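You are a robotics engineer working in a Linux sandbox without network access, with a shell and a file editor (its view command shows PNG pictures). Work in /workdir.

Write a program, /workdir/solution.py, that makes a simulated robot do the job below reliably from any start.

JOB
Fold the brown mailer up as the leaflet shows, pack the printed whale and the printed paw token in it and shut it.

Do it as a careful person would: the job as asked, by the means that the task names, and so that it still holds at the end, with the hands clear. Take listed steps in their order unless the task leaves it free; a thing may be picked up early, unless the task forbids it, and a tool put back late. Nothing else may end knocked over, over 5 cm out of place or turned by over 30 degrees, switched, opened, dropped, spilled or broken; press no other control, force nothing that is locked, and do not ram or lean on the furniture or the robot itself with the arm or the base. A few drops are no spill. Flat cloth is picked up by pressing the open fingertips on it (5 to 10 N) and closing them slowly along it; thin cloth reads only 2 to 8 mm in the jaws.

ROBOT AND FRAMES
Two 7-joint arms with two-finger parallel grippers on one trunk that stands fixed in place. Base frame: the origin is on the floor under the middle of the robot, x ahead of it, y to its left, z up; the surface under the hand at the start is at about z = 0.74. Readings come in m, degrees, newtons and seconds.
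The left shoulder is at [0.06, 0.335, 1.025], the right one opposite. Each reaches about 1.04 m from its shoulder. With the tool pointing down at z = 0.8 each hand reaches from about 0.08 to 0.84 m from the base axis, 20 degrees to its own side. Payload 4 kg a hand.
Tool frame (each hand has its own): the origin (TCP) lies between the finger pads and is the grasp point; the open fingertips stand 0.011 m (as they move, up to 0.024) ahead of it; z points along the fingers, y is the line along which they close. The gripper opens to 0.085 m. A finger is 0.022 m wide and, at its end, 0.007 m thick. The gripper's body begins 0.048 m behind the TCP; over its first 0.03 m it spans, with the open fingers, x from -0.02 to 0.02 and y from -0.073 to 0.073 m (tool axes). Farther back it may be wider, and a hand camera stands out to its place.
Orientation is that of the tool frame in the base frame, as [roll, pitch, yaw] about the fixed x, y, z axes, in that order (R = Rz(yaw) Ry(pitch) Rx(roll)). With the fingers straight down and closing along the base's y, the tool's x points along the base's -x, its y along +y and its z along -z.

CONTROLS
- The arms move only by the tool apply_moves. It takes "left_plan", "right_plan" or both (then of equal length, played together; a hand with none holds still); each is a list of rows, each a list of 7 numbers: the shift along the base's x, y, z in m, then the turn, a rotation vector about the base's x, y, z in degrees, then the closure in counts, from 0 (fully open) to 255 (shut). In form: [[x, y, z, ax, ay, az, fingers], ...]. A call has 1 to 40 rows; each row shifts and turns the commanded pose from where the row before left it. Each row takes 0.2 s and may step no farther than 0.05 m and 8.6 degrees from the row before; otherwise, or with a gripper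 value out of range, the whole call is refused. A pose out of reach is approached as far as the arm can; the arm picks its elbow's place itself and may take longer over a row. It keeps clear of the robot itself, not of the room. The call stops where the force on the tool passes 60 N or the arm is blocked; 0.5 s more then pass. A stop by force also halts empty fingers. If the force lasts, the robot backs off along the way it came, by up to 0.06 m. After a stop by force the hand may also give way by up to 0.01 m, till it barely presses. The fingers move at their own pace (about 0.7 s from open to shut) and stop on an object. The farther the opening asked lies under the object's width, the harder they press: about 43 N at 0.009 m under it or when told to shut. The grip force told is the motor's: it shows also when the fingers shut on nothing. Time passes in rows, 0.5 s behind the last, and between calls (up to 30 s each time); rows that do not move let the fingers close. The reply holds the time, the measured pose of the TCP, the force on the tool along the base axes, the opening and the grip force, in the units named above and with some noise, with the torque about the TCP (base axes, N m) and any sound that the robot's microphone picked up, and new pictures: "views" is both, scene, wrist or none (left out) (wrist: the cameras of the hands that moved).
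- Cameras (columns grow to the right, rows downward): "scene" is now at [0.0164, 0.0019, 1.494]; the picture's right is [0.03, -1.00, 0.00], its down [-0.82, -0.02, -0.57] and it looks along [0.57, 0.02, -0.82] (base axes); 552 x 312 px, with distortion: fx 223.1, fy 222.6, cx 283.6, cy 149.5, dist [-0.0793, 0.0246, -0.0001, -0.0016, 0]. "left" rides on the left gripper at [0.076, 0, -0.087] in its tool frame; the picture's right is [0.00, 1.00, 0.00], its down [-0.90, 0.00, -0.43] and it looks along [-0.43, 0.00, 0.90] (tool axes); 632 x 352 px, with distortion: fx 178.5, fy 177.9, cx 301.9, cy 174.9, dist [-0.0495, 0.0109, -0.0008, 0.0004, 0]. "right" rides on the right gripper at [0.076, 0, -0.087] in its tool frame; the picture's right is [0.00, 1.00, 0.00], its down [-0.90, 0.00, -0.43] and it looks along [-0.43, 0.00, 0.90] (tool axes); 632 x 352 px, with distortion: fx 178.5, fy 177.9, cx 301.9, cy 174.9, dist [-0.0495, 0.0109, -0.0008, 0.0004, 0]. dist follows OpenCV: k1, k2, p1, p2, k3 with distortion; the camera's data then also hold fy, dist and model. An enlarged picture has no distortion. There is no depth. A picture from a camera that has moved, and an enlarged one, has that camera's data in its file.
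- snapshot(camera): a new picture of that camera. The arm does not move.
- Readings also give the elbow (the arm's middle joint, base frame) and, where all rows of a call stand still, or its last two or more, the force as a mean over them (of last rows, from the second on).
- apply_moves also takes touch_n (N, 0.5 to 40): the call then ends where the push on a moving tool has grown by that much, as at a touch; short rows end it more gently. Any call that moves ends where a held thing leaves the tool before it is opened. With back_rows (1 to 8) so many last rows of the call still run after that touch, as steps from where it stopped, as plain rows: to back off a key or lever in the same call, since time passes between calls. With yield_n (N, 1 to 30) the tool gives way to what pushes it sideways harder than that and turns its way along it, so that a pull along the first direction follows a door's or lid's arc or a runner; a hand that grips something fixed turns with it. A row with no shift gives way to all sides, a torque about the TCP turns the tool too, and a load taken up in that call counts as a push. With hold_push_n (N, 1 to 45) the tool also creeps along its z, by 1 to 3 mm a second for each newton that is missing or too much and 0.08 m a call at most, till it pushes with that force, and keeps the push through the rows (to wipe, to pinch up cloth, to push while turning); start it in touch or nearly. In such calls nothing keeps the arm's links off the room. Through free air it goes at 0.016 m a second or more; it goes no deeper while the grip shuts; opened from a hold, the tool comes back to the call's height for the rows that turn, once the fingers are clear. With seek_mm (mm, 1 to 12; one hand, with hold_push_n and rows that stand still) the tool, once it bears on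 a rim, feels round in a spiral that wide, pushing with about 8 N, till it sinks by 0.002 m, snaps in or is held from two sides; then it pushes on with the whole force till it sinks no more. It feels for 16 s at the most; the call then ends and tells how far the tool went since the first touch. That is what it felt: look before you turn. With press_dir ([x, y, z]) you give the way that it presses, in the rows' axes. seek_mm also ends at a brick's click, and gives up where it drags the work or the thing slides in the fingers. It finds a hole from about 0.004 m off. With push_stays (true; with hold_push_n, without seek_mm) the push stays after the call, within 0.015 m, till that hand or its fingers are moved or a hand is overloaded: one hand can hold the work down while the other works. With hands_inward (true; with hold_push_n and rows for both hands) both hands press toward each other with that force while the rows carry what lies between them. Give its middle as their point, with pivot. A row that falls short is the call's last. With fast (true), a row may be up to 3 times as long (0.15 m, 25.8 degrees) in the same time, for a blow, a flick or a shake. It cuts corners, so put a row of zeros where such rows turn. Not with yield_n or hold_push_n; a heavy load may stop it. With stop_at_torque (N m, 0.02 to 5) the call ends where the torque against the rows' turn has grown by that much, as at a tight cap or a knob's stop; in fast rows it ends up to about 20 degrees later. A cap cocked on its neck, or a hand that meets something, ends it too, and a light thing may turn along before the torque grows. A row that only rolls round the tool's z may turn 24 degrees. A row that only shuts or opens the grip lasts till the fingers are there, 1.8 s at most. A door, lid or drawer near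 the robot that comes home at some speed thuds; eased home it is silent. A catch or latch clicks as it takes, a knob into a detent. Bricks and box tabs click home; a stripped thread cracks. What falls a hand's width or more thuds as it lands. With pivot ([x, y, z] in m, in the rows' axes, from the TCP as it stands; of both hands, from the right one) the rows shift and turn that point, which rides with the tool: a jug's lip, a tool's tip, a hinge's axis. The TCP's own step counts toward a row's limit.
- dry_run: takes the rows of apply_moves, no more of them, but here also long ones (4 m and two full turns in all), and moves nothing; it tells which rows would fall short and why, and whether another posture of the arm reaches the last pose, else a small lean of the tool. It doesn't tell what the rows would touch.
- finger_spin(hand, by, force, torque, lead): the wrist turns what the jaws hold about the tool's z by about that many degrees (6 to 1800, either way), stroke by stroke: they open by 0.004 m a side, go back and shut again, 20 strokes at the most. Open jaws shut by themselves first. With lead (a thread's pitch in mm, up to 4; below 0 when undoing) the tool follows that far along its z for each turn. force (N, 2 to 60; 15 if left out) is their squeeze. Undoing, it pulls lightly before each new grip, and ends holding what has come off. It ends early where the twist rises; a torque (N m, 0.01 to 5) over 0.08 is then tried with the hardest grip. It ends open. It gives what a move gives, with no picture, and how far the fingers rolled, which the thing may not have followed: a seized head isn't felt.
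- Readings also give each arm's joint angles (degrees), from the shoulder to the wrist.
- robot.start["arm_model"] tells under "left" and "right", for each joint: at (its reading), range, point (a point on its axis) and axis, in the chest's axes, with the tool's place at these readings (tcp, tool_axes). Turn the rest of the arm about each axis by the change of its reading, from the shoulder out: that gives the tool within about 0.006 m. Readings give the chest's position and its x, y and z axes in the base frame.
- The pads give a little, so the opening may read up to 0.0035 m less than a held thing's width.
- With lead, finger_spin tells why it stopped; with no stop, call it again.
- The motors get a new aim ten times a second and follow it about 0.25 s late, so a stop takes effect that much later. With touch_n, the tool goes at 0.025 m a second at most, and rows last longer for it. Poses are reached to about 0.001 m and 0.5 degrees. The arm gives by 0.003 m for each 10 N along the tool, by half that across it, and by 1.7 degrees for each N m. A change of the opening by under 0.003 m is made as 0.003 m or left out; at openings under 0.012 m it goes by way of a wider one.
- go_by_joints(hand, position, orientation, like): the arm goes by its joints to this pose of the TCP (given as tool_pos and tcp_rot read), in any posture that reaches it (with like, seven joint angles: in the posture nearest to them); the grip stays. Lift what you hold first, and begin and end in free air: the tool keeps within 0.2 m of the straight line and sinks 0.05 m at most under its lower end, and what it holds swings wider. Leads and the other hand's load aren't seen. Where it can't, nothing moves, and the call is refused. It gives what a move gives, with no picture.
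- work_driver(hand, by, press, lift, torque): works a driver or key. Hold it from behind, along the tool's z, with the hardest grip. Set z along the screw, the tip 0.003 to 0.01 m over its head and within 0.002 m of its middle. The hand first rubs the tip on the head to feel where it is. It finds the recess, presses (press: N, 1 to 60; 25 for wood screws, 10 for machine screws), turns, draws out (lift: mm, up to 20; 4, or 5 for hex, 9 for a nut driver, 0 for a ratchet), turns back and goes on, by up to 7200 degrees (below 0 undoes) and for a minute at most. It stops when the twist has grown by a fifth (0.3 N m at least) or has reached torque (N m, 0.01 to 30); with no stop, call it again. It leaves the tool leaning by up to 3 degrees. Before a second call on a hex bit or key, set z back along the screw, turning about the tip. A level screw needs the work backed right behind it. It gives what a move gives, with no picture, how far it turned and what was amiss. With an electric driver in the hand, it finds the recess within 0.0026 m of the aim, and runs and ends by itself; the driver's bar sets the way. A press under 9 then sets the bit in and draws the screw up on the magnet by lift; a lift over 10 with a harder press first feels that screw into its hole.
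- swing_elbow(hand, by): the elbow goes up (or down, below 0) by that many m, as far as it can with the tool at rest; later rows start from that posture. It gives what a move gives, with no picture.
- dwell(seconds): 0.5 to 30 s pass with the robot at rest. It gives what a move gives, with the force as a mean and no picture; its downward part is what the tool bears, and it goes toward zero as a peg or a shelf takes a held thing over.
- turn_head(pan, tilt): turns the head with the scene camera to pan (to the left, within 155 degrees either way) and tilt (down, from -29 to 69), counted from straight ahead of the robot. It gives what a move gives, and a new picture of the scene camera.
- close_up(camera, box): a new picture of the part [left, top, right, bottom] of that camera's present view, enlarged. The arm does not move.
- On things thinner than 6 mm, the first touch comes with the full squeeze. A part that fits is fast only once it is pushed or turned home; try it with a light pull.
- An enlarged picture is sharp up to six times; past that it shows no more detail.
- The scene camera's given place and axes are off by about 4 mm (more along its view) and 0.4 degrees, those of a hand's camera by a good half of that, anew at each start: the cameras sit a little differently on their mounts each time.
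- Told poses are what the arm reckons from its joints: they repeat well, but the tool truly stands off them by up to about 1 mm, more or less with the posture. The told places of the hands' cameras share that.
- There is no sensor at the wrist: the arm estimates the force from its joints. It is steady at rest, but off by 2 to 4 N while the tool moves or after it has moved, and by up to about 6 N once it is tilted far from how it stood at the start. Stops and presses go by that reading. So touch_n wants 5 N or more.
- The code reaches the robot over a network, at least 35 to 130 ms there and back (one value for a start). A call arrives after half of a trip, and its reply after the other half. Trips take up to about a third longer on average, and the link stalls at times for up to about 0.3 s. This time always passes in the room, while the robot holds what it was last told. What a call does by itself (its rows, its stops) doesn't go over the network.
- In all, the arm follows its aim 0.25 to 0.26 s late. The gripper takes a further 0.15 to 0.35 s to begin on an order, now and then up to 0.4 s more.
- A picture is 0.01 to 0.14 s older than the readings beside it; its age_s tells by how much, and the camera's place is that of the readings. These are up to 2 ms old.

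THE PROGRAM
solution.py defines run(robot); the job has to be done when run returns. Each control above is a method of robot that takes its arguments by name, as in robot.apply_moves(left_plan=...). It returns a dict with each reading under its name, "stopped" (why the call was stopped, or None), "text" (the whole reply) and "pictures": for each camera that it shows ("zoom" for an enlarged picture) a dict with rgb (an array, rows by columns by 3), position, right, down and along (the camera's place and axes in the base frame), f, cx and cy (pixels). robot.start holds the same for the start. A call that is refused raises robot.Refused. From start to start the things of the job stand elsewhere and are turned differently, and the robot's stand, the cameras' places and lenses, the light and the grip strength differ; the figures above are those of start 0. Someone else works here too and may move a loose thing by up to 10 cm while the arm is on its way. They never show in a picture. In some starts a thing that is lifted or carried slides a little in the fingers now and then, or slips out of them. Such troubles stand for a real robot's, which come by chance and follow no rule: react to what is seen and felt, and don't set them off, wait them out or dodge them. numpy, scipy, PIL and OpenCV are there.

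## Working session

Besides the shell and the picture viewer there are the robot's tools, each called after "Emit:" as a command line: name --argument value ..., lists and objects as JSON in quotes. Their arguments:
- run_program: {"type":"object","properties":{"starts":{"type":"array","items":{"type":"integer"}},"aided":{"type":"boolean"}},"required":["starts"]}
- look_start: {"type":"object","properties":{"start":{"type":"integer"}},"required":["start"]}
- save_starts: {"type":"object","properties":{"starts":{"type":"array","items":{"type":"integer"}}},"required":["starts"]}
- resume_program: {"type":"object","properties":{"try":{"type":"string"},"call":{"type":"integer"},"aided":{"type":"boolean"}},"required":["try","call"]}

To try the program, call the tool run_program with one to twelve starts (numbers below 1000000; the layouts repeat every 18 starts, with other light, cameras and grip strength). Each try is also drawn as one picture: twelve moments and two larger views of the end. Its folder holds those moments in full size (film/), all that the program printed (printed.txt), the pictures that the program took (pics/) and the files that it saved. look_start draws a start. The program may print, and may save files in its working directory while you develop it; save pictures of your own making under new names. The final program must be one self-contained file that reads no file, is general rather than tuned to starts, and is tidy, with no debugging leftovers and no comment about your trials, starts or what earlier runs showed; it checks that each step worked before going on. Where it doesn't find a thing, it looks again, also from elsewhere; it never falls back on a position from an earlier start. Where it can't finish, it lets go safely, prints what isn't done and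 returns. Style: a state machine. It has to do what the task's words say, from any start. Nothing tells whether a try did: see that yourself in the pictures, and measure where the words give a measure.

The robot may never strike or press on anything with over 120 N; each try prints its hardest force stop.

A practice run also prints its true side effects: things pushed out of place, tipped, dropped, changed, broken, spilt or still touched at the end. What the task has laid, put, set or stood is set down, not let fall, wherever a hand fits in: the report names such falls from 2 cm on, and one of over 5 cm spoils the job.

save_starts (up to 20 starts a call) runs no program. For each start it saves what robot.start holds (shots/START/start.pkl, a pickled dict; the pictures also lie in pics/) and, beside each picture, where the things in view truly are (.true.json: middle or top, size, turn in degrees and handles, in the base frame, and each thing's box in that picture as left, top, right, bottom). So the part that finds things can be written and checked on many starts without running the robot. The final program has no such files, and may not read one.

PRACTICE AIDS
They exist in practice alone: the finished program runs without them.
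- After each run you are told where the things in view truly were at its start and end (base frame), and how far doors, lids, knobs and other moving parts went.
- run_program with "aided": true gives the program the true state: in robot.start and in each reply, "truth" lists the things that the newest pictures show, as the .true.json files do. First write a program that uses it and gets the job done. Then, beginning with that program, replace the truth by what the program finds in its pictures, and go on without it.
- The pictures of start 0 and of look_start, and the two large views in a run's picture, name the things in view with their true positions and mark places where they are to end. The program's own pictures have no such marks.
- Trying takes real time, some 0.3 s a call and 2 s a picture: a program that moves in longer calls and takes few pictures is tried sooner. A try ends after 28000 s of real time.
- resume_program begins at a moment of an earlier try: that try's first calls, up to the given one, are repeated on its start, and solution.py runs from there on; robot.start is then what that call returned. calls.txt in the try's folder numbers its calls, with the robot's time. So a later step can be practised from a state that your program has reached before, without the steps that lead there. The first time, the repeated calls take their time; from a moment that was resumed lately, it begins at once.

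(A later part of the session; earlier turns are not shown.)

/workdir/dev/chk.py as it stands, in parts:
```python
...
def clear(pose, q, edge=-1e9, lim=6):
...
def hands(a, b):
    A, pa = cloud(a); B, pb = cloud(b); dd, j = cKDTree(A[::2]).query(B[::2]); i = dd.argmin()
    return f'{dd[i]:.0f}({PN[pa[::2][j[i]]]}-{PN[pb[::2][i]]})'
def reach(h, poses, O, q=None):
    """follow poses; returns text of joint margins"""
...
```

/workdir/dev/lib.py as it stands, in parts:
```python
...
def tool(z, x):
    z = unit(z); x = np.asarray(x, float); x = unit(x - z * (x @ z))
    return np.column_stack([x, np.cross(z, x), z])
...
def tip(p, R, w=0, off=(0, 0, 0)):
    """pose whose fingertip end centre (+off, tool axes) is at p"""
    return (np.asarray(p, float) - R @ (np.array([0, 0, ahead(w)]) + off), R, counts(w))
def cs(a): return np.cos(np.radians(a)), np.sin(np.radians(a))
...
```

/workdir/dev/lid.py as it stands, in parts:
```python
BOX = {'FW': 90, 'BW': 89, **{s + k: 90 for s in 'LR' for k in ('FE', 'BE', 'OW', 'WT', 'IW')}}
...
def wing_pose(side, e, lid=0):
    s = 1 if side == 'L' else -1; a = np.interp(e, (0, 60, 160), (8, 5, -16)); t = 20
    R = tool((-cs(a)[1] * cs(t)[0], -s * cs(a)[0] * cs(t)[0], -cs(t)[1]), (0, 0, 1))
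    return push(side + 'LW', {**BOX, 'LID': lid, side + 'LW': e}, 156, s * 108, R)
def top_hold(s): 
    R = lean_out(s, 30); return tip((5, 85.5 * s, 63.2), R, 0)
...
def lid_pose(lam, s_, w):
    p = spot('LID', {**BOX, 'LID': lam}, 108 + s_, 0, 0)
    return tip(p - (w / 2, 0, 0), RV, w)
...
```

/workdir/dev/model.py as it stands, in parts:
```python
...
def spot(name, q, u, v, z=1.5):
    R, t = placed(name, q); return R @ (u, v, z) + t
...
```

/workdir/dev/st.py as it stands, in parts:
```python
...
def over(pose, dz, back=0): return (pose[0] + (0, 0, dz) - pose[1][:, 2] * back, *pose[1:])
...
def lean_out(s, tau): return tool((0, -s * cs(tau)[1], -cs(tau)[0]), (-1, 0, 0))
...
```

```bash
cd /workdir; cat dev/st.py
```

```text
EDGE = 372
V = tool(DOWN, (-1, 0, 0))
def lean_robot(t): return tool((cs(t)[0], 0, -cs(t)[1]), (-1, 0, 0))
def up(d, h, dz=30, back=0):
    p, R = d.at(h); t = (p + (0, 0, dz) - R[:, 2] * back, R)
    with quiet():
        for _ in range(2):
            if not d.go(**{h: t}, step=12)['stopped']: break
def rest_on(pose, z=3):
    X, part = cloud(pose); return (pose[0] + (0, 0, z - X[part <= 1, 2].min()), *pose[1:])
def over(pose, dz, back=0): return (pose[0] + (0, 0, dz) - pose[1][:, 2] * back, *pose[1:])
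def hold(d, h, pose, n=35):
    pose = rest_on(pose)
    d.go(**{h: over(pose, 6)}, hold=1)
    with quiet(): d.go(**{h: over(pose, -8)}, step=2, touch_n=6)
    d.go(**{h: (None, None)}, hold=6, hold_push_n=n, press_dir=[0, 0, -1], push_stays=True, tag='hold')
def wait(d, t, h): d.note(d.robot.dwell(seconds=t)); d.n += 1; d.log('dwelt', [h])
def look(d, tag='', half=200, p=(0, 0, 40)): d.zoom('scene', p, half, tag)
def slide(d, h, x, y, yaw=0, u=10, w=85, z0=60, R=V):
    for k in range(3):
        d.frame_truth(); O, A = d.O.copy(), d.A.copy(); now = np.degrees(np.arctan2(A[1, 0], A[0, 0]))
        if np.hypot(O[0] - x, O[1] - y) < 2.5 and abs(now - yaw) < 1.1: break
        s = 1 if h == 'left' else -1; dy = yaw - now
        G = rz(-now + s * max(0, -s * dy)) @ R
        P = rest_on(tip((u, 0, 0), G, w))
        with quiet():
            d.go(**{h: [over(P, z0 if k == 0 else 15), over(P, 6)]}, hold=1)
            d.go(**{h: over(P, -8)}, step=4, hold=1)
            g = 1.12; d.frame(O[0] + (x - O[0]) * g, O[1] + (y - O[1]) * g, now + dy * g)
            d.go(**{h: over(P, -8)}, step=10, turn=2, hold=1)
            up(d, h, 24)
            if d.T['brown mailer']['t'] != d.k: look(d)
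        print('slid', d.T['brown mailer']['centre'], d.T['brown mailer']['yaw'] + 90)
    d.frame_truth()
def back_wall(d):
    RB = tool((-.15, -cs(32)[0], -cs(32)[1]), (0, 0, 1)); RA = lean_robot(45)
    B0 = rest_on(tip((226, 50, 0), RB), 4); A0 = rest_on(tip((-88, -20, 0), RA, 60))
    d.go(left=tip((150, 150, 150), rz(90) @ V), right=over(A0, 120))
    d.go(left=[(B0[0] + (8, 60, 60), RB), (B0[0] + (8, 60, 6), RB)], right=[over(A0, 40), over(A0, 6)])
    d.go(right=over(A0, -11), step=3, hold=1, tag='seesaw')
    look(d)
    d.go(left=B0, step=15, tag='under')
    d.go(right=over(A0, 15), step=4, tag='let down')
    H = tip((22, 0, 0), tool((0, cs(62)[0], -cs(62)[1]), (-1, 0, 0)))
    d.go(right=[over(A0, 60), over(H, 60), over(H, 25)])
    hold(d, 'right', H)
    P = lambda th: push('TF', {'BW': th}, 226, 50, RB)
    d.go(left=[P(a) for a in (15, 22, 30, 40, 50, 60, 74)], tag='74', hold=1)
    d.go(left=[P(a) for a in (60, 45, 30, 22)], tag='back', hold=1)
    d.go(left=(P(22)[0] + (0, 130, 30), RB))
def back_wall2(d):
    RB = tool((-.15, -cs(32)[0], -cs(32)[1]), (0, 0, 1)); P = lambda th: push('TF', {'BW': th}, 226, 50, RB)
    F = tip((0, -165, 0), tool((0, cs(65)[0], -cs(65)[1]), (0, 1, 0)), 70)
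    up(d, 'right', 80)
    d.go(left=[tip((-60, 60, 150), V), tip((100, 190, 170), rz(70) @ V), (P(22)[0] + (0, 130, 30), RB), P(22)], right=[tip((0, -165, 90), rz(-60) @ V, 70), over(F, 30)])
    hold(d, 'right', F)
    RC = tool((-.35, -.55, -.76), (0, -1, 1)); mix = lambda f: Rot.from_rotvec(Rot.from_matrix(RC @ RB.T).as_rotvec() * f).as_matrix() @ RB
    Q = lambda th, u, v, f: push('TF' if u > 203 else 'LID' if u > 108 else 'BW', {'BW': th}, u, v, mix(f))
    d.go(left=[P(a) for a in (30, 40, 50, 60, 70, 80, 90, 100)], tag='100', hold=1)
    d.go(left=[Q(*a) for a in ((110, 226, 50, .3), (120, 215, 45, .6), (125, 190, 40, 1), (128, 160, 30, 1), (130, 130, 25, 1), (130, 94, 20, 1))], tag='130', hold=1)
    d.go(left=[Q(a, 94, 20, 1) for a in (139, BWMAX)], tag='max', hold=1); wait(d, 15, 'left')
    look(d)
    d.go(left=[Q(*a) for a in ((135, 94, 20, 1), (120, 100, 20, 1), (105, 130, 25, 1), (92, 180, 40, 1), (80, 215, 50, .6))] + [P(65)], tag='back', hold=1)
    d.go(left=(P(65)[0] + (0, 130, 0), RB), tag='off')
    up(d, 'right', 25)
BWMAX = 148
def front_wall(d):
    phi = 55; R = lean_robot(phi)
    d.go(left=[tip((60, 190, 130), rz(45) @ V, 0), tip((-90, 90, 70), lean_robot(70), 0), tip((-135, 25, 25), R, 0)])
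    def P(th, back=0):
        c2, s2 = cs(th); e = np.array((-c2, 0, s2)); n = np.array((s2, 0, c2)); Hg = np.array((-49, 25, 1.5))
        q = Hg + 58.5 * e - 1.5 * n + 16 * R[:, 2] if th < phi else Hg + 42.5 * e - 1.5 * n
        return tip(q + 11 * R[:, 0] - (back, 0, 0), R, 0)
    d.go(left=[P(-3, 15), P(-3)], tag='under', step=15)
    d.go(left=[P(a) for a in range(5, 56, 10)], tag='55', hold=1)
    Q = lambda th: push('FW', {'FW': th}, -91, 25, R)
    d.go(left=[Q(a) for a in (65, 80, 95, 110, 125, 136, 145)], tag='145', hold=1); wait(d, 15, 'left')
    look(d, half=150)
    d.go(left=[Q(a) for a in (125, 110, 95, 80, 65)], tag='back', hold=1)
    d.go(left=tip((-100, 40, 100), lean_robot(70)))
def ear_pose(n, e, wall=87, t=40):
    s = 1 if n[0] == 'L' else -1; k = -1 if n[1] == 'F' else 1
    a = np.interp(e, (0, 60, 160), (8, 5, -14))
    R = tool((-k * cs(a)[1] * cs(t)[0], -s * cs(a)[0] * cs(t)[0], -cs(t)[1]), (0, 0, 1))
    return rest_on(push(n, {n[1] + 'W': wall, n: e}, k * 62, s * 111, R), 6.5)
def side_R(s, t, a=0): return tool((cs(a)[1] * cs(t)[0], -s * cs(a)[0] * cs(t)[0], -cs(t)[1]), (0, 0, 1))
def ears(d, side, emax=168, held=False):
    s = 1 if side == 'L' else -1; B, A = HANDS if s == 1 else HANDS[::-1]
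    H = rest_on(tip((-8, -25 * s, 0), V, 40))
    if not held:
        d.go(**{B: tip((-20, 190 * s, 130), side_R(s, 55), 0)})
        d.go(**{A: [over(H, 90), over(H, 20)]})
        hold(d, A, H)
    for n in (side + 'BE', side + 'FE'):
        P = lambda e: ear_pose(n, e)
        p = P(-25); out = np.array((0, 35 * s, 15))
        d.go(**{B: [(p[0] + out + (0, 0, 30), p[1], 255), (p[0] + out, p[1], 255), p] + [P(e) for e in (0, 20, 40, 60, 80, 100, 120, 140, emax)]}, tag=n, hold=30)
        p = P(60); d.go(**{B: [P(e) for e in (140, 120, 100, 80, 60)] + [(p[0] + out, p[1])]}, tag='back', hold=1)
    T = tip((0, 70 * s, 14), side_R(s, 40), 36)
    d.go(**{B: [(T[0] + (0, 50 * s, 5), *T[1:]), T, (T[0] + (0, 50 * s, 5), *T[1:])]}, step=15, tag='tidy', hold=1)
    if side == 'R':
        RB = tool((-.15, -s * cs(32)[0], -cs(32)[1]), (0, 0, 1)); P = lambda th: push('TF', {'BW': th}, 226, 50 * s, RB); p = P(55)
        d.go(**{B: [(np.array((30, 200 * s, 120)), RB, 255), (np.array((130, 220 * s, 170)), RB), (p[0] + (0, 90 * s, 20), RB), p] + [P(a) for a in (60, 70, 80, 90, 94)]}, tag='BW up', hold=5)
        d.go(**{B: [P(a) for a in (85, 75, 65)]}, step=4, tag='BW free', hold=1)
        p = P(65); d.go(**{B: (p[0] + (0, 130 * s, 0), RB)})
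        d.go(**{B: tip((-30, 200 * s, 150), side_R(s, 70), 0)})
    up(d, A, 90)
def lean_out(s, tau): return tool((0, -s * cs(tau)[1], -cs(tau)[0]), (-1, 0, 0))
def turned(pose, axis, ang, pivot):
    Q = rot(axis, ang); return (Q @ (pose[0] - pivot) + pivot, Q @ pose[1], *pose[2:])
def flap_pose(side, ow, rho, tau, w=0, r=42, u=-15):
    s = 1 if side == 'L' else -1; wt = min(90, max(rho / 2, rho - 10))
    q = {side + 'OW': ow, side + 'WT': wt, side + 'IW': rho - wt}
    off = (0, -s * (w / 2 + 3.5), 0) if w else (0, 0, 0)
    return push(side + 'IW', q, u, s * (149 + r), lean_out(s, tau), w, off), q
def pinch_pose(side, beta, r, zo, gap=0, u=-5):
    s = 1 if side == 'L' else -1; c, n = cs(beta)
    Pi = np.array((u, s * (76.4 - r * c - 1.5 * n), 60.9 - r * n + 1.5 * c)); Po = np.array((u, s * (84.5 + gap), zo))
    tau = np.degrees(np.arctan2(Pi[2] - Po[2], abs(Po[1] - Pi[1])))
    return tip((Pi + Po) / 2, lean_out(s, tau), np.linalg.norm(Po - Pi)), {side + 'OW': 90, side + 'WT': 90, side + 'IW': beta}
def wall_grip(s, w, u=-49): return tip((u, -28 * s, 37), tool((0, s * .5, -.866), (0, s, 0)), w)
ROLL = ((12, 58, 8), (20, 56, 30), (30, 52, 55), (50, 45, 70), (70, 36, 68), (90, 27, 62))
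PINCH = ((15, 40, 33, 2), (30, 40, 28, 0), (45, 42, 23, 0), (55, 44, 20, 0), (65, 44, 19, 0))
def side_wall(d, side, stop=False):
    s = 1 if side == 'L' else -1; B, A = HANDS if s == 1 else HANDS[::-1]
    E = rest_on(tip((-15, 191 * s, 0), lean_out(s, 58), 0), 4); out = np.array((0, 32 * s, 8))
    G0 = wall_grip(s, 64, -54); G = wall_grip(s, 0); G = (G[0] + G[1][:, 2] * 0.5, G[1], 255)
    d.go(**{A: [over(G0, 110, 20), over(G0, 0, 50), G0], B: [over(E, 150, 20), (E[0] + out + (0, 0, 40), E[1], 255), (E[0] + out, E[1])]})
    d.go(**{A: G}, step=3, hold=4, tag='grip')
    d.go(**{A: turned(G, (s, 0, 0), 10, np.array((0, -84 * s, 0)))}, turn=2, hold=1, tag='roll')
    d.go(**{B: E}, step=12, tag='under')
    d.go(**{A: over(G, -1)}, turn=2, hold=1, tag='level')
    d.go(**{B: [flap_pose(side, a, 11, 58)[0] for a in (10, 20, 30, 45, 60, 75, 90)]}, hold=1, tag='up')
    d.go(**{B: [flap_pose(side, 90, *a)[0] for a in ROLL]}, step=8, hold=2, tag='90')
    pinch(d, side)
def pinch(d, side):
    s = 1 if side == 'L' else -1; B, A = HANDS if s == 1 else HANDS[::-1]
    J = lambda w, z: tip((-5, (84.7 - w / 2) * s, z), V, w)
    d.go(**{B: [pinch_pose(side, *b)[0] for b in PINCH[:3]] + [J(35, 19), J(28, 19)]}, step=4, hold=2, tag='pinch 28')
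    d.go(**{B: [J(24, 20), J(20, 22), J(16, 24)]}, step=1.5, hold=2, tag='16')
    d.go(**{B: [J(13, 26), J(10, 28)]}, step=1.5, hold=3, tag='10')
    P = d.at(B)
    d.go(**{B: over(P, -4)}, step=1.5, hold=1, tag='down')
    d.go(**{B: (None, None, counts(30))}, hold=3, tag='open')
    T = tip((-5, 78.5 * s, 72), V, 0)
    d.go(**{B: [(T[0], T[1], counts(30))]}, tag='out'); d.go(**{B: T}, hold=4)
    d.go(**{B: over(T, -12)}, step=2, touch_n=5, tag='touch')
    d.go(**{B: (None, None)}, hold=8, hold_push_n=30, press_dir=[0, 0, -1], tag='press')
    up(d, B, 30); d.go(**{B: tip((-20, 170 * s, 140), V)})
    let_go(d, s)
def let_go(d, s):
    A = HANDS[s == 1]; G0 = wall_grip(s, 64, -49)
    d.go(**{A: (None, None, counts(40))}, hold=3, tag='let go')
    up(d, A, 20, 70)
```

```bash
cd /workdir; cat dev/lid.py; cat dev/e26.py; cat dev/e19.py; cat dev/e25.py; cat dev/chk.py; cat dev/kin.py; cat dev/mk.sh
```

```text
BOX = {'FW': 90, 'BW': 89, **{s + k: 90 for s in 'LR' for k in ('FE', 'BE', 'OW', 'WT', 'IW')}}
def lid_grip(w, back=0):
    R = side_R(-1, 20); p = tip((50, -51, 100), R, 0); return (p[0] - R[:, 2] * back, R, counts(w))
def tuck_pose(t): return push('TF', {**BOX, 'TF': t}, 238, -15, V)
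def wing_pose(side, e, lid=0):
    s = 1 if side == 'L' else -1; a = np.interp(e, (0, 60, 160), (8, 5, -16)); t = 20
    R = tool((-cs(a)[1] * cs(t)[0], -s * cs(a)[0] * cs(t)[0], -cs(t)[1]), (0, 0, 1))
    return push(side + 'LW', {**BOX, 'LID': lid, side + 'LW': e}, 156, s * 108, R)
def top_hold(s): 
    R = lean_out(s, 30); return tip((5, 85.5 * s, 63.2), R, 0)
RV = rz(-90) @ V
def lid_pose(lam, s_, w):
    p = spot('LID', {**BOX, 'LID': lam}, 108 + s_, 0, 0)
    return tip(p - (w / 2, 0, 0), RV, w)
def fold_tuck(d):
    d.go(right=[lid_grip(50, 130), lid_grip(50)], left=[over(tuck_pose(-20), 60), tuck_pose(-20)], hold=1)
    d.go(right=lid_grip(0), hold=5, tag='grip')
    d.go(left=[tuck_pose(a) for a in (0, 20, 40, 60, 80)], hold=1, tag='80')
    d.go(left=[tuck_pose(a) for a in (100, 120, 140, 158)], hold=30, tag='max')
    look(d, half=170, p=(0, 0, 80))
    d.go(left=[tuck_pose(a) for a in (140, 120, 100, 80, 65)], hold=1, tag='back')
    up(d, 'left', 40)
def fold_wing(d, side, flex=0, emax=168):
    s = 1 if side == 'L' else -1; B = HANDS[s != 1]
    P = lambda e: wing_pose(side, e, flex * cs(e)[0] * (e > 5)); p = P(-25); out = np.array((0, 45 * s, 10))
    d.go(**{B: [(p[0] + out + (-20, 20 * s, 50), p[1], 255), (p[0] + out, p[1], 255), p] + [P(e) for e in (0, 20, 40, 60)]}, tag='60', hold=1)
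    d.go(**{B: [P(e) for e in (80, 100, 120, 140, emax)]}, tag='max', hold=30)
    p = P(60); d.go(**{B: [P(e) for e in (140, 120, 100, 80, 60)] + [(p[0] + out, p[1])]}, tag='back', hold=1)
def hold_top(d, s):
    A = HANDS[s != 1]; H = top_hold(s)
    d.go(**{A: [over(H, 40, 50), over(H, 6)]}, hold=1)
    d.go(**{A: over(H, -6)}, step=2, touch_n=6, tag='touch')
    d.go(**{A: (None, None)}, hold=6, hold_push_n=30, press_dir=[0, 0, -1], push_stays=True, tag='hold')
def shut(d):
    d.go(right=[tip((0, -170, 230), RV, 85), over(lid_pose(-12, 65, 85), 70), lid_pose(-12, 65, 85)], hold=1, tag='at')
    d.go(right=[lid_pose(a, 65, 85) for a in (0, 10, 20, 30)], step=8, hold=1, tag='30')
    d.go(right=[lid_pose(38, 60, 85), lid_pose(46, 50, 85)], step=8, hold=1, tag='46')
    d.go(right=[lid_pose(46, 50, w) for w in (75, 65, 55, 45)], step=3, hold=3, tag='tucked')
    look(d, half=130)
    d.go(right=[lid_pose(55, 48, 45), lid_pose(64, 47, 45)], step=3, hold=1, tag='64')
    d.go(right=[lid_pose(70, 58, 45), lid_pose(77, 70, 45), lid_pose(86, 75, 45)], step=3, hold=1, tag='86')
    d.go(right=(None, None), hold=8, hold_push_n=20, press_dir=[0, 0, -1], tag='press')
    up(d, 'right', 60); up(d, 'left', 40)
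    d.go(right=tip((0, -170, 200), RV, 45), left=tip((0, 200, 200), V, 0))
    look(d, half=130)
def main(d):
    look(d); d.frame_truth(); d.guard = 10
    d.go(right=tip((20,-220,170),side_R(-1,50),50), left=[tip((-20,120,260),V,0),tip((60,0,260),V,0)])
    fold_tuck(d)
    d.go(left=tip((20,150,240),side_R(1,60),0))
    fold_wing(d,'L')
    d.go(right=(None,None,counts(40)),hold=3); d.go(right=lid_grip(40,110),tag='let go')
    d.go(left=tip((0,200,170),lean_out(1,30),0))
    look(d,half=170,p=(0,0,80)); d.frame_truth()
    hold_top(d,1)
    fold_wing(d,'R',flex=9)
    look(d,half=170,p=(0,0,80))
    shut(d)
def main(d):
    d.frame_truth(); d.guard = 10
    back_wall(d)
    d.frame_truth()
    front_wall(d)
    back_wall2(d)
    d.go(left=[tip((60,220,190),rz(60)@V,0), tip((-60,120,150),V,85), tip((-5,0,120),V,85)], right=tip((-40,-225,130),rz(-60)@V), tag='above')
    d.guard = 0; slide(d,'left',470,0,u=-5); d.guard = 10
    up(d,'left',110)
    ears(d,'L')
    ears(d,'R')
def main(d):
    look(d); d.frame_truth(); d.guard = 15
    s=-1; B='right'
    J = lambda w, z: tip((-5, 79.7 * s, z), V, w)
    d.go(right=[J(30,100), J(30,24)], hold=2)
    d.go(right=(None,None,255), hold=5, tag='shut')
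    d.go(right=(None,None,counts(30)), hold=3, tag='open')
    T = tip((-5, 78.5 * s, 72), V, 0)
    d.go(**{B: [(T[0], T[1], counts(30))]}, tag='out'); d.go(**{B: T}, hold=4)
    d.go(**{B: over(T, -12)}, step=2, touch_n=5, tag='touch')
    d.go(**{B: (None, None)}, hold=8, hold_push_n=30, press_dir=[0, 0, -1], tag='press')
    up(d, B, 30); d.go(**{B: tip((-20, 200 * s, 170), V)})
    look(d, half=170)
exec(open('/workdir/dev/lib.py').read()); exec(open('/workdir/dev/model.py').read())
import sys; sys.path.insert(0, '/workdir/dev'); import kin
from scipy.spatial import cKDTree
PN = ['pad', 'back', 'link', 'body', 'cam']
def clear(pose, q, edge=-1e9, lim=6):
    X, part = cloud(pose); out = {}
    for n in PANELS:
        R, t = placed(n, q); F = (X - t) @ R; o = outside(n, F); dz = np.abs(F[:, 2] - 1.5) - 1.5
        dd = np.where((o < 0) & (dz < 0), np.maximum(o, dz), np.hypot(np.maximum(o, 0), np.maximum(dz, 0)))
        for lo, hi in ((0, 1), (2, 4)):
            m = (part >= lo) & (part <= hi); i = dd[m].argmin()
            if dd[m][i] < lim: out[n + ':' + PN[part[m][i]]] = round(float(dd[m][i]))
    m = X[:, 0] > edge
    if m.any() and X[m, 2].min() < lim: out['table:' + PN[part[m][X[m, 2].argmin()]]] = round(float(X[m, 2].min()))
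    return out
def hands(a, b):
    A, pa = cloud(a); B, pb = cloud(b); dd, j = cKDTree(A[::2]).query(B[::2]); i = dd.argmin()
    return f'{dd[i]:.0f}({PN[pa[::2][j[i]]]}-{PN[pb[::2][i]]})'
def reach(h, poses, O, q=None):
    """follow poses; returns text of joint margins"""
    out = []
    for p in poses:
        P, R = (np.array([O[0], O[1], 740]) + p[0]) / 1000, p[1]
        if q is None:
            best = None
            for j7 in (-140, -50, 50, 140):
                s = kin.M[h]['q0'].copy(); s[6] = np.radians(j7); c, e = kin.ik(h, P, R, s, 80); sc = kin.margin(h, c)[0] - e * 5
                if best is None or sc > best[0]: best = sc, c, e
            _, q, e = best
        else: q, e = kin.ik(h, P, R, q, 30)
        m = kin.margin(h, q); out.append(f'{m[0]:.0f}/J{m[1]}' + (f'!{e:.0f}' if e > 2 else ''))
    return ' '.join(out) + ' q=' + str(np.degrees(q).round().astype(int))
def draw(scenes, path='/workdir/tmp/a.png', s=1.0, c=(0, 0, 70), views=((90, 0), (0, 0), (0, 89.9)), size=(400, 300)):
    rows = []
    for q, poses in scenes:
        ims = []
        for az, el in views:
            f = np.array([cs(az)[0] * cs(el)[0], cs(az)[1] * cs(el)[0], -cs(el)[1]]); r = unit(np.cross(f, (0, 0, 1))); dn = np.cross(f, r)
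            pr = lambda X: np.column_stack([(X - c) @ r * s + size[0] / 2, (X - c) @ dn * s + size[1] / 2]).round().astype(np.int32)
            im = np.full((size[1], size[0], 3), 255, np.uint8)
            for k, p in enumerate(poses):
                X, part = cloud(p); U = pr(X); m = (U >= 0).all(1) & (U[:, 0] < size[0]) & (U[:, 1] < size[1])
                im[U[m, 1], U[m, 0]] = np.where((part[m] == 0)[:, None], (0, 0, 0), [(200, 120, 60), (60, 160, 60), (160, 60, 160)][k % 3])
            for n in PANELS:
                R, t = placed(n, q); V = np.array([(*p, 1.5) for p in PANELS[n][3]]) @ R.T + t
                cv2.polylines(im, [pr(V)], True, (0, 60, 220), 1, cv2.LINE_AA)
            cv2.rectangle(im, (0, 0), size, (0, 0, 0)); ims.append(im)
        rows.append(np.hstack(ims))
    cv2.imwrite(path, np.vstack(rows))
import pickle, numpy as np
from scipy.spatial.transform import Rotation as Rot
S = pickle.load(open('/workdir/shots/0/start.pkl', 'rb')); AM = S['arm_model']; CH = np.array(S['chest position'])
def _R(a, t):
    K = np.array([[0, -a[2], a[1]], [a[2], 0, -a[0]], [-a[1], a[0], 0]]); return np.eye(3) + np.sin(t) * K + (1 - np.cos(t)) * K @ K
M = {h: dict(q0=np.radians(m['at']), lim=np.radians(m['range']), P=np.array(m['point']) + CH, A=np.array(m['axis']) / np.linalg.norm(m['axis'], axis=1)[:, None], tcp=np.array(m['tcp']) + CH, R=np.array(m['tool_axes']).T) for h, m in AM.items()}
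def fk(h, q):
    m = M[h]; R = np.eye(3); t = np.zeros(3); P = []; A = []
    for i in range(7):
        P.append(R @ m['P'][i] + t); A.append(R @ m['A'][i])
        Ri = _R(m['A'][i], q[i] - m['q0'][i]); t = t + R @ (m['P'][i] - Ri @ m['P'][i]); R = R @ Ri
    return R @ m['tcp'] + t, R @ m['R'], np.array(P), np.array(A)
def ik(h, p, R, q, it=60, w=0.03):
    lim = M[h]['lim']; mid = lim.mean(1); half = (lim[:, 1] - lim[:, 0]) / 2
    for k in range(it):
        pp, RR, P, A = fk(h, q)
        e = np.r_[p - pp, Rot.from_matrix(R @ RR.T).as_rotvec() * 0.3]
        J = np.vstack([np.cross(A, pp - P).T, A.T * 0.3]); Ji = J.T @ np.linalg.inv(J @ J.T + 1e-4 * np.eye(6))
        x = (q - mid) / half
        dq = Ji @ e + (np.eye(7) - Ji @ J) @ (-w * 6 * x ** 5) * (k < it - 8)
        q = np.clip(q + dq * min(1, 0.3 / (np.abs(dq).max() + 1e-9)), lim[:, 0], lim[:, 1])
        if w == 0 and np.linalg.norm(e) < 1e-4: break
    return q, np.linalg.norm(e) * 1000
def margin(h, q):
    lim = M[h]['lim']; m = np.degrees(np.minimum(q - lim[:, 0], lim[:, 1] - q)); return m.min(), int(m.argmin()) + 1
#!/bin/bash
cat /workdir/dev/lib.py /workdir/dev/model.py "$@" > /workdir/solution.py
```

```bash
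cd /workdir; ls runs/033_start0 runs/033_start0/pics runs/033_start0/film; cat runs/033_start0/printed.txt | cut -c1-330; cat dev/sheet.py; cat dev/util.py; cat dev/fake.py
```

```text
runs/033_start0:
calls.txt
film
film.png
pics
printed.txt
solution.py

runs/033_start0/film:
00_342s.png
01_342s.png
02_360s.png
03_360s.png
04_360s.png
05_379s.png
06_379s.png
07_401s.png
08_401s.png
09_401s.png
10_415s.png
11_415s.png

runs/033_start0/pics:
220_zoom.json
220_zoom.png
221_scene.json
221_scene.png
222_zoom.json
222_zoom.png
229_zoom.json
229_zoom.png
240_zoom.json
240_zoom.png
#2 zoom scene   > LBE=89.4 LIW=85.2 LOW=89.5 LWT=94.1 LID=-1.3 RBE=89.4 RIW=85.6 ROW=89.5 RWT=93.7 TF=1.4 | M [-26. -23.   1.] yaw 1.0 tilt 0
#5 t370 grip | R [ 50.6 -75.2 109.9] e[ 0.6 -1.4  1.6] 0.5d F[-0.8 -0.1 -0.1] w2.9  > BW=89.5 FW=90.0 LBE=89.4 LWT=94.1 LID=0.9 RBE=89.4 RIW=85.6 RLW=0.3 ROW=89.5 RWT=93.6 TF=1.3 | M [1.1 4.  2. ] yaw 1.0 tilt 0
#6 t372 80 | L [ 18.5 -13.9 193. ] e[0.9 1.1 3.5] 0.5d F[3.1 2.7 3.5] w0.0  > BW=89.8 FW=90.0 LBE=89.4 LWT=94.1 LID=1.8 RBE=89.4 RIW=85.6 RLW=0.6 ROW=89.5 RWT=93.6 TF=72.6 | M [-0.9  5.   2. ] yaw 2.0 tilt 1
#7 t379 max | L [ 26.1 -14.9 151.9] e[-1.   0.1  0.8] 0.0d F[-3.   2.8  2.9] w0.0  > BW=89.8 FW=90.0 LIW=85.2 LWT=94.1 LID=0.6 RBE=89.4 RIW=85.6 RLW=-0.5 ROW=89.5 RWT=93.6 TF=155.2 | M [3.1 5.9 2. ] yaw 0.0 tilt 0
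#8 zoom scene   > BW=89.8 FW=90.0 LWT=94.1 LID=0.6 RBE=89.4 RFE=89.4 RIW=85.6 RLW=-0.5 ROW=89.5 RWT=93.6 TF=155.2 | M [3.1 5.9 2. ] yaw 0.0 tilt 0
#9 t381 back | L [ 21.9 -14.4 201.4] e[-0.7  0.6  0.9] 0.1d F[-0.5  1.8 -0.5] w0.0  > BW=89.8 FW=90.0 LWT=94.1 LID=0.6 RBE=89.4 RFE=89.4 RIW=85.6 RLW=-0.3 ROW=89.5 RWT=93.6 TF=91.3 | M [2.1 5.  2. ] yaw 1.0 tilt 0
#12 t389 60 | L [ 26.3 121.3 117.6] e[0.7 1.7 0.4] 0.3d F[4.2 3.5 2.7] w0.0  > LBE=89.4 LIW=85.2 LLW=49.8 LOW=89.5 LWT=94.1 LID=0.4 RBE=89.4 RIW=85.7 RLW=2.8 ROW=89.5 RWT=93.6 TF=91.3 | M [-3.   2.1  2. ] yaw 4.0 tilt 0
#13 t397 max | L [ 26.9  61.5 117.6] e[-1.2  0.9  0.5] 0.3d F[-1.5  2.4  1.9] w0.0  > LBE=89.4 LIW=85.2 LLW=164.8 LOW=89.5 LWT=94.1 LID=0.5 RBE=89.4 RIW=85.7 RLW=-0.7 ROW=89.5 RWT=93.6 TF=91.3 | M [3.1 4.9 2. ] yaw 0.0 tilt 0
#14 t399 back | L [ 24.6 166.2 128.2] e[-1.1  1.6  1. ] 0.4d F[3.2 4.  2.3] w0.0  > BW=89.9 LLW=96.9 LOW=89.5 LWT=94.1 LID=0.6 RBE=89.4 RFE=89.4 RIW=85.7 RLW=-0.3 ROW=89.5 RWT=93.6 TF=91.3 | M [2.1 5.  2. ] yaw 1.0 tilt 0
#16 t403 let go | R [  50.5 -177.3  146.2] e[ 0.5 -0.2  0.3] 0.4d F[ 0.1 -0.8  0.8] w40.0  > LBE=89.4 LFE=89.4 LIW=85.2 LLW=96.9 LOW=89.5 LWT=94.1 LID=0.6 RBE=89.4 ROW=89.5 RWT=93.6 TF=91.3 | M [2.1 5.  1. ] yaw 1.0 tilt 0
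#18 zoom scene   > LIW=85.2 LLW=96.9 LOW=89.5 LWT=94.1 LID=0.6 RBE=89.4 RFE=89.4 RIW=85.7 ROW=89.5 RWT=93.6 TF=91.3 | M [2.1 5.  1. ] yaw 1.0 tilt 0
#20 t410 touch | L [ 4.9 98.2 79.8] e[-0.1  0.6  1.6] 0.3d F[1.6 0.4 4.3] w0.0  > BW=89.9 FW=90.0 LBE=89.4 LFE=89.4 LIW=85.3 LLW=96.8 LOW=89.5 LWT=94.0 LID=0.6 RWT=93.6 TF=91.3 | M [-0. -1.  2.] yaw 1.0 tilt 0
#21 t412 hold | L [ 5.3 98.  71.6] e[0. 0. 0.] 0.0d F[-2.2  7.1 30.1] w0.0  > BW=89.9 FW=90.0 LBE=90.0 LFE=90.0 LIW=85.3 LLW=96.8 LOW=90.4 LWT=93.9 LID=0.6 RWT=93.6 TF=91.3 | M [-0.1 -3.   1. ] yaw 1.0 tilt 0
#22 t414 60 | R [  21.8 -119.5  116.1] e[ 0.1 -0.3  1.1] 0.5d F[ 3.3 -2.3 -0.1] w0.0  > LBE=89.4 LFE=89.4 LIW=85.5 LLW=96.7 LOW=89.5 LWT=93.8 LID=0.7 RBE=89.4 RIW=85.7 ROW=89.5 RWT=93.6 | M [-20.2  -8.6   1. ] yaw -13.0 tilt 0
#22 t414 ABORT | R [  21.8 -119.5  116.1] e[ 0.1 -0.3  1.1] 0.5d F[ 3.3 -2.3 -0.1] w0.0  > LBE=89.4 LFE=89.4 LIW=85.5 LLW=96.7 LOW=89.5 LWT=93.8 LID=0.7 RBE=89.4 RIW=85.7 ROW=89.5 RWT=93.6 | M [-20.2  -8.6   1. ] yaw -13.0 tilt 0
aborted
#!/usr/bin/env python3
"""sheet.py RUN [cols] [scale] [first] [last]: contact sheet of the run's pictures -> tmp/sheet.png"""
import sys, glob, os, cv2, numpy as np
a = sys.argv[1:]
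run = a[0] if a else 'last'
runs = sorted(glob.glob('/workdir/runs/*'))
d = runs[-1] if run == 'last' else [r for r in runs if os.path.basename(r).startswith(run)][-1]
cols = int(a[1]) if len(a) > 1 else 3; sc = float(a[2]) if len(a) > 2 else 1
fs = [f for f in sorted(glob.glob(d + '/pics/*.png')) if not os.path.basename(f).startswith('000')]
if len(a) > 3:
    if ',' in a[3]: sel = set(map(int, filter(None, a[3].split(',')))); fs = [f for f in fs if int(os.path.basename(f).split('_')[0]) in sel]
    else:
        lo = int(a[3]); hi = int(a[4]) if len(a) > 4 else 10**9
        fs = fs[lo:] if lo < 0 else [f for f in fs if lo <= int(os.path.basename(f).split('_')[0]) <= hi]
W, H = int(552 * sc), int(312 * sc); ims = []
for f in fs:
    im = cv2.resize(cv2.imread(f), (W, H), interpolation=cv2.INTER_AREA if sc <= 1 else cv2.INTER_CUBIC)
    cv2.putText(im, os.path.basename(f)[:-4], (3, 14), 0, 0.45, (0, 255, 255), 1, cv2.LINE_AA); ims.append(im)
while len(ims) % cols: ims.append(np.zeros_like(ims[0]))
cv2.imwrite('/workdir/tmp/sheet.png', np.vstack([np.hstack(ims[i:i + cols]) for i in range(0, len(ims), cols)]))
print(d, len(fs))
import json, cv2, numpy as np, glob, os
def loadpic(path):
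    p = json.load(open(path[:-4] + '.json'))
    for k in ('position', 'right', 'down', 'along'): p[k] = np.array(p[k])
    p['rgb'] = cv2.imread(path)[:, :, ::-1].copy(); return p
def project(pic, P):
    d = np.atleast_2d(P) / 1000 - pic['position']
    z = d @ pic['along']; x = d @ pic['right'] / z; y = d @ pic['down'] / z
    if pic.get('dist') is not None:
        k1, k2, p1, p2, k3 = pic['dist']; q = x * x + y * y; g = 1 + k1 * q + k2 * q * q + k3 * q ** 3
        x, y = x * g + 2 * p1 * x * y + p2 * (q + 2 * x * x), y * g + p1 * (q + 2 * y * y) + 2 * p2 * x * y
    return np.column_stack([pic['cx'] + pic['f'] * x, pic['cy'] + pic.get('fy', pic['f']) * y])
def rect(pic, O, yaw, u0, u1, v0, v1, s, z=3):
    U, V = np.meshgrid(np.arange(u1, u0, -1 / s), np.arange(v1, v0, -1 / s), indexing='ij')
    c, n = np.cos(np.radians(yaw)), np.sin(np.radians(yaw))
    P = np.stack([O[0] + c * U - n * V, O[1] + n * U + c * V, 740 + z + 0 * U], -1).reshape(-1, 3)
    q = project(pic, P).astype(np.float32).reshape(*U.shape, 2)
    return cv2.remap(pic['rgb'], q[..., 0], q[..., 1], cv2.INTER_CUBIC)
"""offline path check: runs a stage with a fake robot, prints clearances and reach"""
exec(open('/workdir/dev/chk.py').read())
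```

View /workdir/start0/pics/000_scene.png

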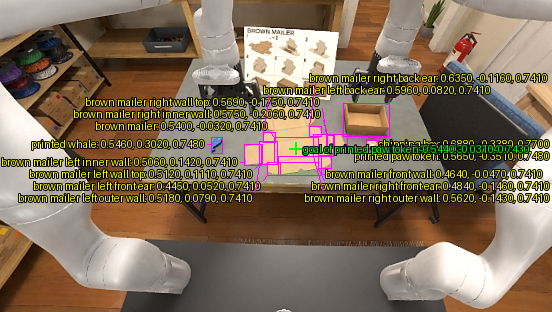

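```bash
cd /workdir; python3 dev/sheet.py 033 2 1.3; ls tmp | head -80
```

```text
/workdir/runs/033_start0 5
a.png
c1.py
c2.py
c3.py
c4.py
c5.py
c6.py
c7.py
c8.py
c9.py
leaf.png
r1.py
scenes0.png
scenes1.png
sheet.png
```

View /workdir/tmp/sheet.png

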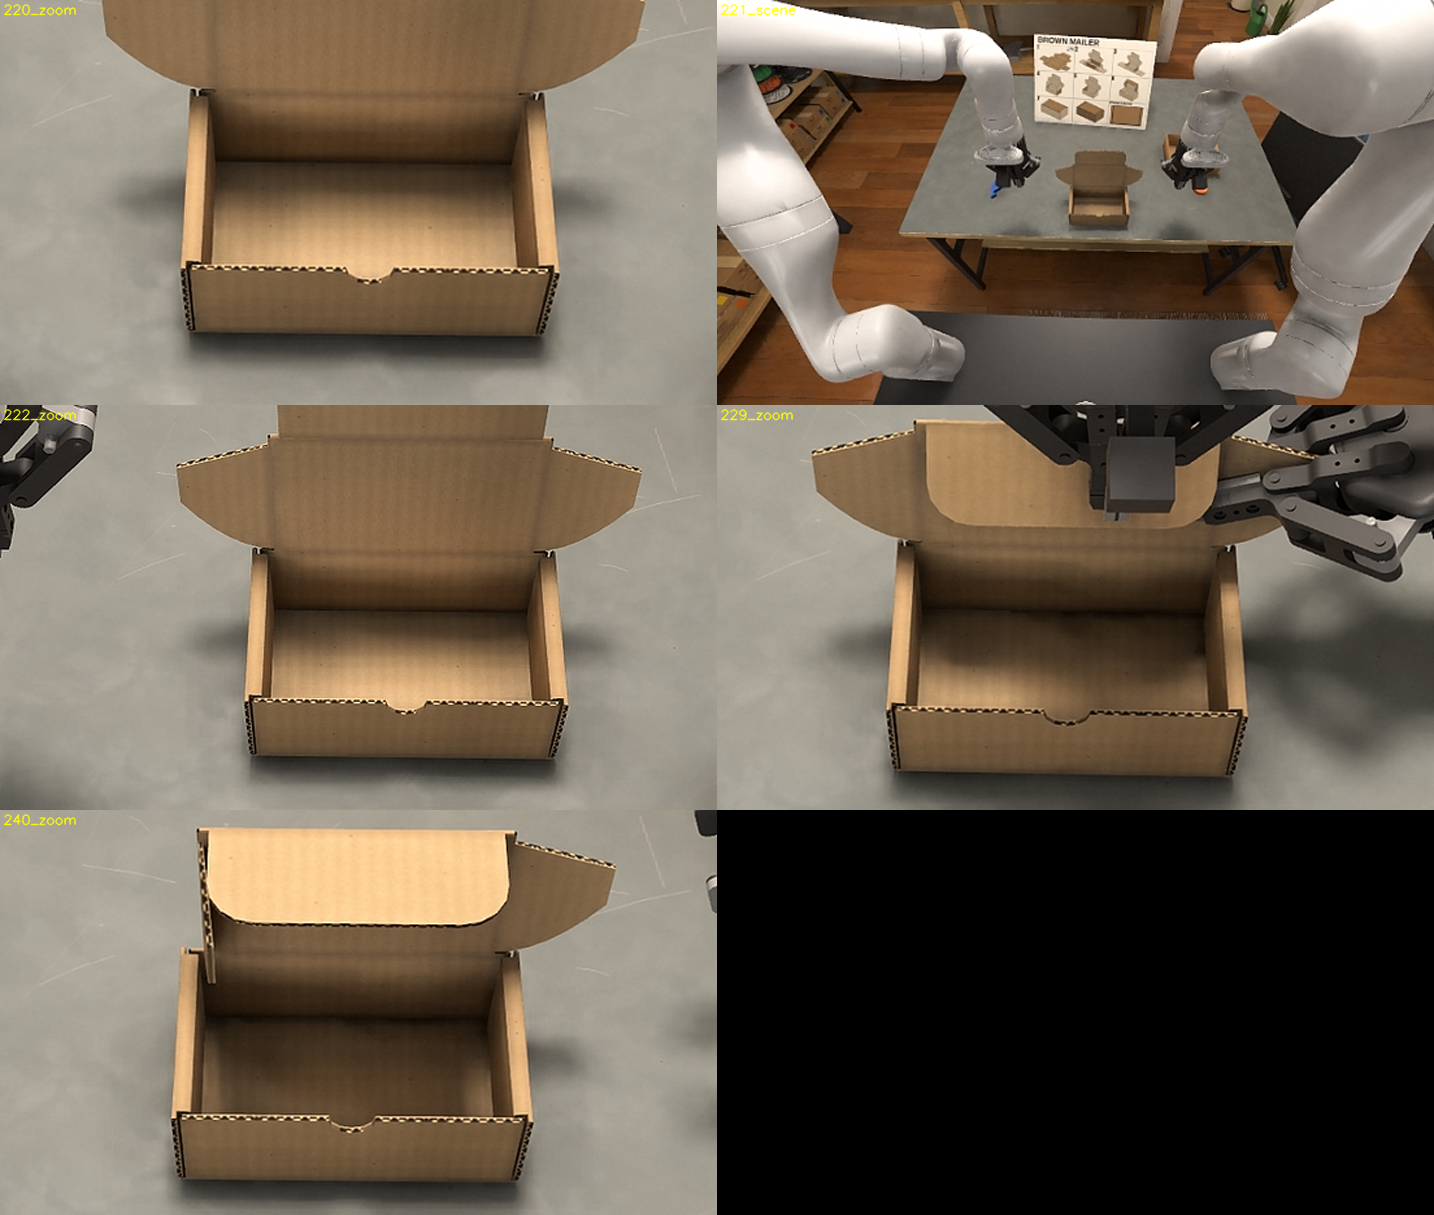

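```bash
cd /workdir; cat tmp/c9.py; python3 -c "
import pickle,numpy as np
S=pickle.load(open('shots/0/start.pkl','rb'))
for h in ('left','right'): print(S['arm_model'][h]['range'], S['arm_model'][h]['at'])
print(S.keys()); print(S['text'][:1500])
"; tail -n 25 runs/033_start0/calls.txt | cut -c1-200
```

```text
exec(open('/workdir/dev/chk.py').read()); exec(open('/workdir/dev/st.py').read()); exec(open('/workdir/dev/lid.py').read())
A=lid_grip(3); print(clear(A,BOX), reach('right',[lid_grip(50,130),A],(474,-20)))
for t in (-20,0,40,80,120,158): P=tuck_pose(t); print('tuck',t,P[0],clear(P,{**BOX,'TF':t}),hands(A,P), clear(A,{**BOX,'TF':t},lim=4).get('TF:pad'))
for e in (-25,0,60,120,168): P=wing_pose('L',e); print('wing',e,P[0],clear(P,{**BOX,'TF':92,'LLW':e},lim=8),hands(A,P))
print(reach('left',[wing_pose('L',e) for e in (-25,0,60,120,168)],(474,-20)))
H=top_hold(1); q={**BOX,'TF':90,'LLW':92,'RLW':92}
for lam,s_,w,t in ((-12,65,85,90),(0,65,85,90),(30,65,85,90),(46,50,85,90),(46,50,45,115),(55,48,45,113),(64,47,45,108),(70,58,45,100),(77,70,45,95),(90,75,45,90)):
    P=lid_pose(lam,s_,w); Q={**q,'LID':max(lam,0),'TF':t}
    print(lam,P[0],clear(P,Q,lim=9),clear(H,Q,lim=9),hands(H,P),'tip',spot('TF',Q,255,0)[[0,2]])
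[[-175.0, 175.0], [-126.0, 126.0], [-175.0, 175.0], [2.0, 145.0], [-175.0, 175.0], [-117.0, 117.0], [-175.0, 175.0]] [0.82, 18.2, -35.03, 83.8, 10.49, 81.25, 143.93]
[[-175.0, 175.0], [-126.0, 126.0], [-175.0, 175.0], [2.0, 145.0], [-175.0, 175.0], [-117.0, 117.0], [-175.0, 175.0]] [-26.41, 32.12, -67.9, 79.38, 29.52, 87.65, 140.71]
dict_keys(['stopped', 'text', 't', 'left_tool_pos', 'left_tcp_rot', 'left_force', 'left_moment', 'left_grip_width', 'left_grip_force', 'left_joint angles', 'left_elbow', 'right_tool_pos', 'right_tcp_rot', 'right_force', 'right_moment', 'right_grip_width', 'right_grip_force', 'right_joint angles', 'right_elbow', 'chest position', 'chest axes', 'head pan, tilt', 'pictures', 'arm_model'])
t: 0.0
left_tool_pos: [0.4356, 0.1466, 1.0696]
left_tcp_rot: [-180.0, 0.0, -180.0]
left_force: [0.0, 0.0, 0.0]
left_moment: [0.0, 0.0, 0.0]
left_grip_width: 0.0853
left_grip_force: 0.0
left_joint angles: [0.8, 18.2, -35.0, 83.8, 10.5, 81.3, 143.9]
left_elbow: [0.1881, 0.335, 1.4259]
right_tool_pos: [0.4913, -0.2317, 1.0651]
right_tcp_rot: [180.0, 0.0, -180.0]
right_force: [0.0, 0.0, 0.0]
right_moment: [0.0, 0.0, 0.0]
right_grip_width: 0.0853
right_grip_force: 0.1
right_joint angles: [-26.4, 32.1, -67.9, 79.4, 29.5, 87.7, 140.7]
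right_elbow: [0.2519, -0.4359, 1.384]
chest position: [0.0001, 0.0, 1.0248]
chest axes: [[1.0, 0.0004, 0.0], [-0.0004, 1.0, 0.0], [0.0, 0.0, 1.0]]
head pan, tilt: [1.6, 55.3]
173 357.4 s apply_moves
174 359.5 s apply_moves
175 359.6 s close_up
176 359.6 s snapshot
177 359.7 s close_up
178 364.5 s apply_moves
179 367.6 s apply_moves
180 370.0 s apply_moves
181 371.8 s apply_moves
182 379.2 s apply_moves
183 379.3 s close_up
184 381.1 s apply_moves
185 382.4 s apply_moves
186 385.4 s apply_moves
187 389.0 s apply_moves
188 396.6 s apply_moves
189 398.8 s apply_moves
190 400.8 s apply_moves
191 402.7 s apply_moves
192 405.7 s apply_moves
193 405.8 s close_up
194 407.8 s apply_moves
195 409.6 s apply_moves
196 411.6 s apply_moves
197 414.5 s apply_moves
```

```bash
cd /workdir; python3 - <<'E'
s=open('dev/lid.py').read()
s=s.replace("""def top_hold(s): 
    R = lean_out(s, 30); return tip((5, 85.5 * s, 63.2), R, 0)""","""def top_hold(s):
    R = tool((0, -s * cs(15)[1], -cs(15)[0]), (0, s, 0)); return tip((-2, 88.5 * s, 61.4), R, 70)""")
s=s.replace("p = spot('LID', {**BOX, 'LID': lam}, 108 + s_, 0, 0)","p = spot('LID', {**BOX, 'LID': lam}, 108 + s_, -20, 0)")
s=s.replace("hold_push_n=30, press_dir=[0, 0, -1], push_stays=True, tag='hold')","hold_push_n=40, press_dir=[0, 0, -1], push_stays=True, tag='hold')")
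s=s.replace("[over(H, 40, 50), over(H, 6)]","[over(H, 10, 50), over(H, 6)]")
open('dev/lid.py','w').write(s)
E
cat > tmp/c10.py <<'E'
exec(open('/workdir/dev/chk.py').read()); exec(open('/workdir/dev/st.py').read()); exec(open('/workdir/dev/lid.py').read())
H=top_hold(1); q={**BOX,'TF':90,'LLW':92,'RLW':92}
print(reach('left',[H],(474,-20)))
for e in (-25,0,60,120,168): P=wing_pose('R',e); print('wing',e,P[0],clear(P,{**BOX,'TF':92,'LLW':95,'RLW':e},lim=8),hands(H,P))
for lam,s_,w,t in ((-12,65,85,90),(0,65,85,90),(30,65,85,90),(46,50,85,90),(46,50,45,115),(55,48,45,113),(64,47,45,108),(70,58,45,100),(77,70,45,95),(90,75,45,90)):
    P=lid_pose(lam,s_,w); Q={**q,'LID':max(lam,0),'TF':t}
    print(lam,P[0],clear(P,Q,lim=9),clear(H,Q,lim=9),hands(H,P),'tip',spot('TF',Q,255,0)[[0,2]])
print(reach('right',[lid_pose(*a) for a in ((-12,65,85),(46,50,85),(90,75,45))],(474,-20)))
E
python3 tmp/c10.py
```

```text
41/J4 q=[  16   38  -11  104  -13   33 -104]
wing -25 [  84.9 -119.9  116.2] {'RLW:back': 0} 179(link-pad)
wing 0 [  64.5 -130.5  116.6] {'RLW:back': 0} 187(link-pad)
wing 60 [  25.7 -119.6  117.2] {'RLW:pad': 0} 174(link-pad)
wing 120 [ 12.9 -83.1 117.4] {'RLW:pad': 0} 140(link-pad)
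wing 168 [ 28.  -60.6 117.1] {'LID:back': 7, 'RLW:pad': 0} 115(link-pad)
-12 [ 23.6 -20.  134.2] {} {'FW:pad': 5, 'BW:pad': 9, 'LFE:pad': 5, 'LBE:pad': 5, 'LOW:pad': 2, 'LWT:pad': 1, 'LIW:pad': 3, 'LLW:pad': 5, 'LLW:link': 6} 10(body-cam) tip [ -0.8 155.9]
0 [ 10.2 -20.  136.1] {'LID:pad': 0, 'TF:pad': 1} {'FW:pad': 5, 'BW:pad': 9, 'LFE:pad': 5, 'LBE:pad': 5, 'LOW:pad': 2, 'LWT:pad': 1, 'LIW:pad': 3, 'LLW:pad': 5, 'LLW:link': 6} 9(body-cam) tip [ -0.8 155.9]
30 [-22.7 -20.  128.7] {'LID:pad': 0} {'FW:pad': 5, 'BW:pad': 9, 'LID:pad': 8, 'LFE:pad': 5, 'LBE:pad': 5, 'LOW:pad': 2, 'LWT:pad': 1, 'LIW:pad': 3, 'LLW:pad': 5} 9(body-cam) tip [-41.7 117.7]
46 [-26.8 -20.  107.6] {'LID:pad': 0} {'FW:pad': 5, 'BW:pad': 9, 'LID:pad': 7, 'LFE:pad': 5, 'LBE:pad': 5, 'LOW:pad': 2, 'LWT:pad': 1, 'LIW:pad': 3, 'LLW:pad': 5} 11(body-cam) tip [-53.9  90.2]
46 [ -6.8 -20.  118.8] {'LID:pad': 0, 'TF:pad': 0} {'FW:pad': 5, 'BW:pad': 9, 'LID:pad': 7, 'LFE:pad': 5, 'LBE:pad': 5, 'LOW:pad': 2, 'LWT:pad': 1, 'LIW:pad': 3, 'LLW:pad': 5} 4(body-cam) tip [-34.7  78. ]
55 [-10.4 -20.  111.8] {'LID:pad': 0, 'TF:pad': -1} {'FW:pad': 5, 'BW:pad': 9, 'LID:pad': 6, 'LFE:pad': 5, 'LBE:pad': 5, 'LOW:pad': 2, 'LWT:pad': 1, 'LIW:pad': 3, 'LLW:pad': 4} 7(body-cam) tip [-38.2  64.9]
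64 [-13.7 -20.  105. ] {'LID:pad': 0, 'TF:pad': -1} {'FW:pad': 5, 'BW:pad': 9, 'LID:pad': 6, 'LID:link': 8, 'LFE:pad': 5, 'LBE:pad': 5, 'LOW:pad': 2, 'LWT:pad': 1, 'LIW:pad': 3, 'LLW:pad': 4} 9(body-cam) tip [-42.4  51.5]
70 [-26.1 -20.  104.6] {'LID:pad': 0, 'TF:pad': 6} {'FW:pad': 5, 'BW:pad': 9, 'LID:pad': 6, 'LFE:pad': 5, 'LBE:pad': 5, 'LOW:pad': 2, 'LWT:pad': 1, 'LIW:pad': 3, 'LLW:pad': 4} 11(body-cam) tip [-48.2  42.8]
77 [-40.  -20.  100.8] {'LID:pad': 0} {'FW:pad': 5, 'BW:pad': 9, 'LID:pad': 6, 'LFE:pad': 5, 'LBE:pad': 5, 'LOW:pad': 2, 'LWT:pad': 1, 'LIW:pad': 3, 'LLW:pad': 4} 15(body-cam) tip [-49.9  31.5]
90 [-47.4 -20.   85.2] {'LID:pad': 0} {'FW:pad': 5, 'BW:pad': 9, 'LID:pad': 6, 'LFE:pad': 5, 'LBE:pad': 5, 'LOW:pad': 2, 'LWT:pad': 1, 'LIW:pad': 3, 'LLW:pad': 5} 13(body-cam) tip [-45.4   9.6]
57/J6 51/J4 46/J4 q=[ 20  40 -29  99  25  47  30]
```

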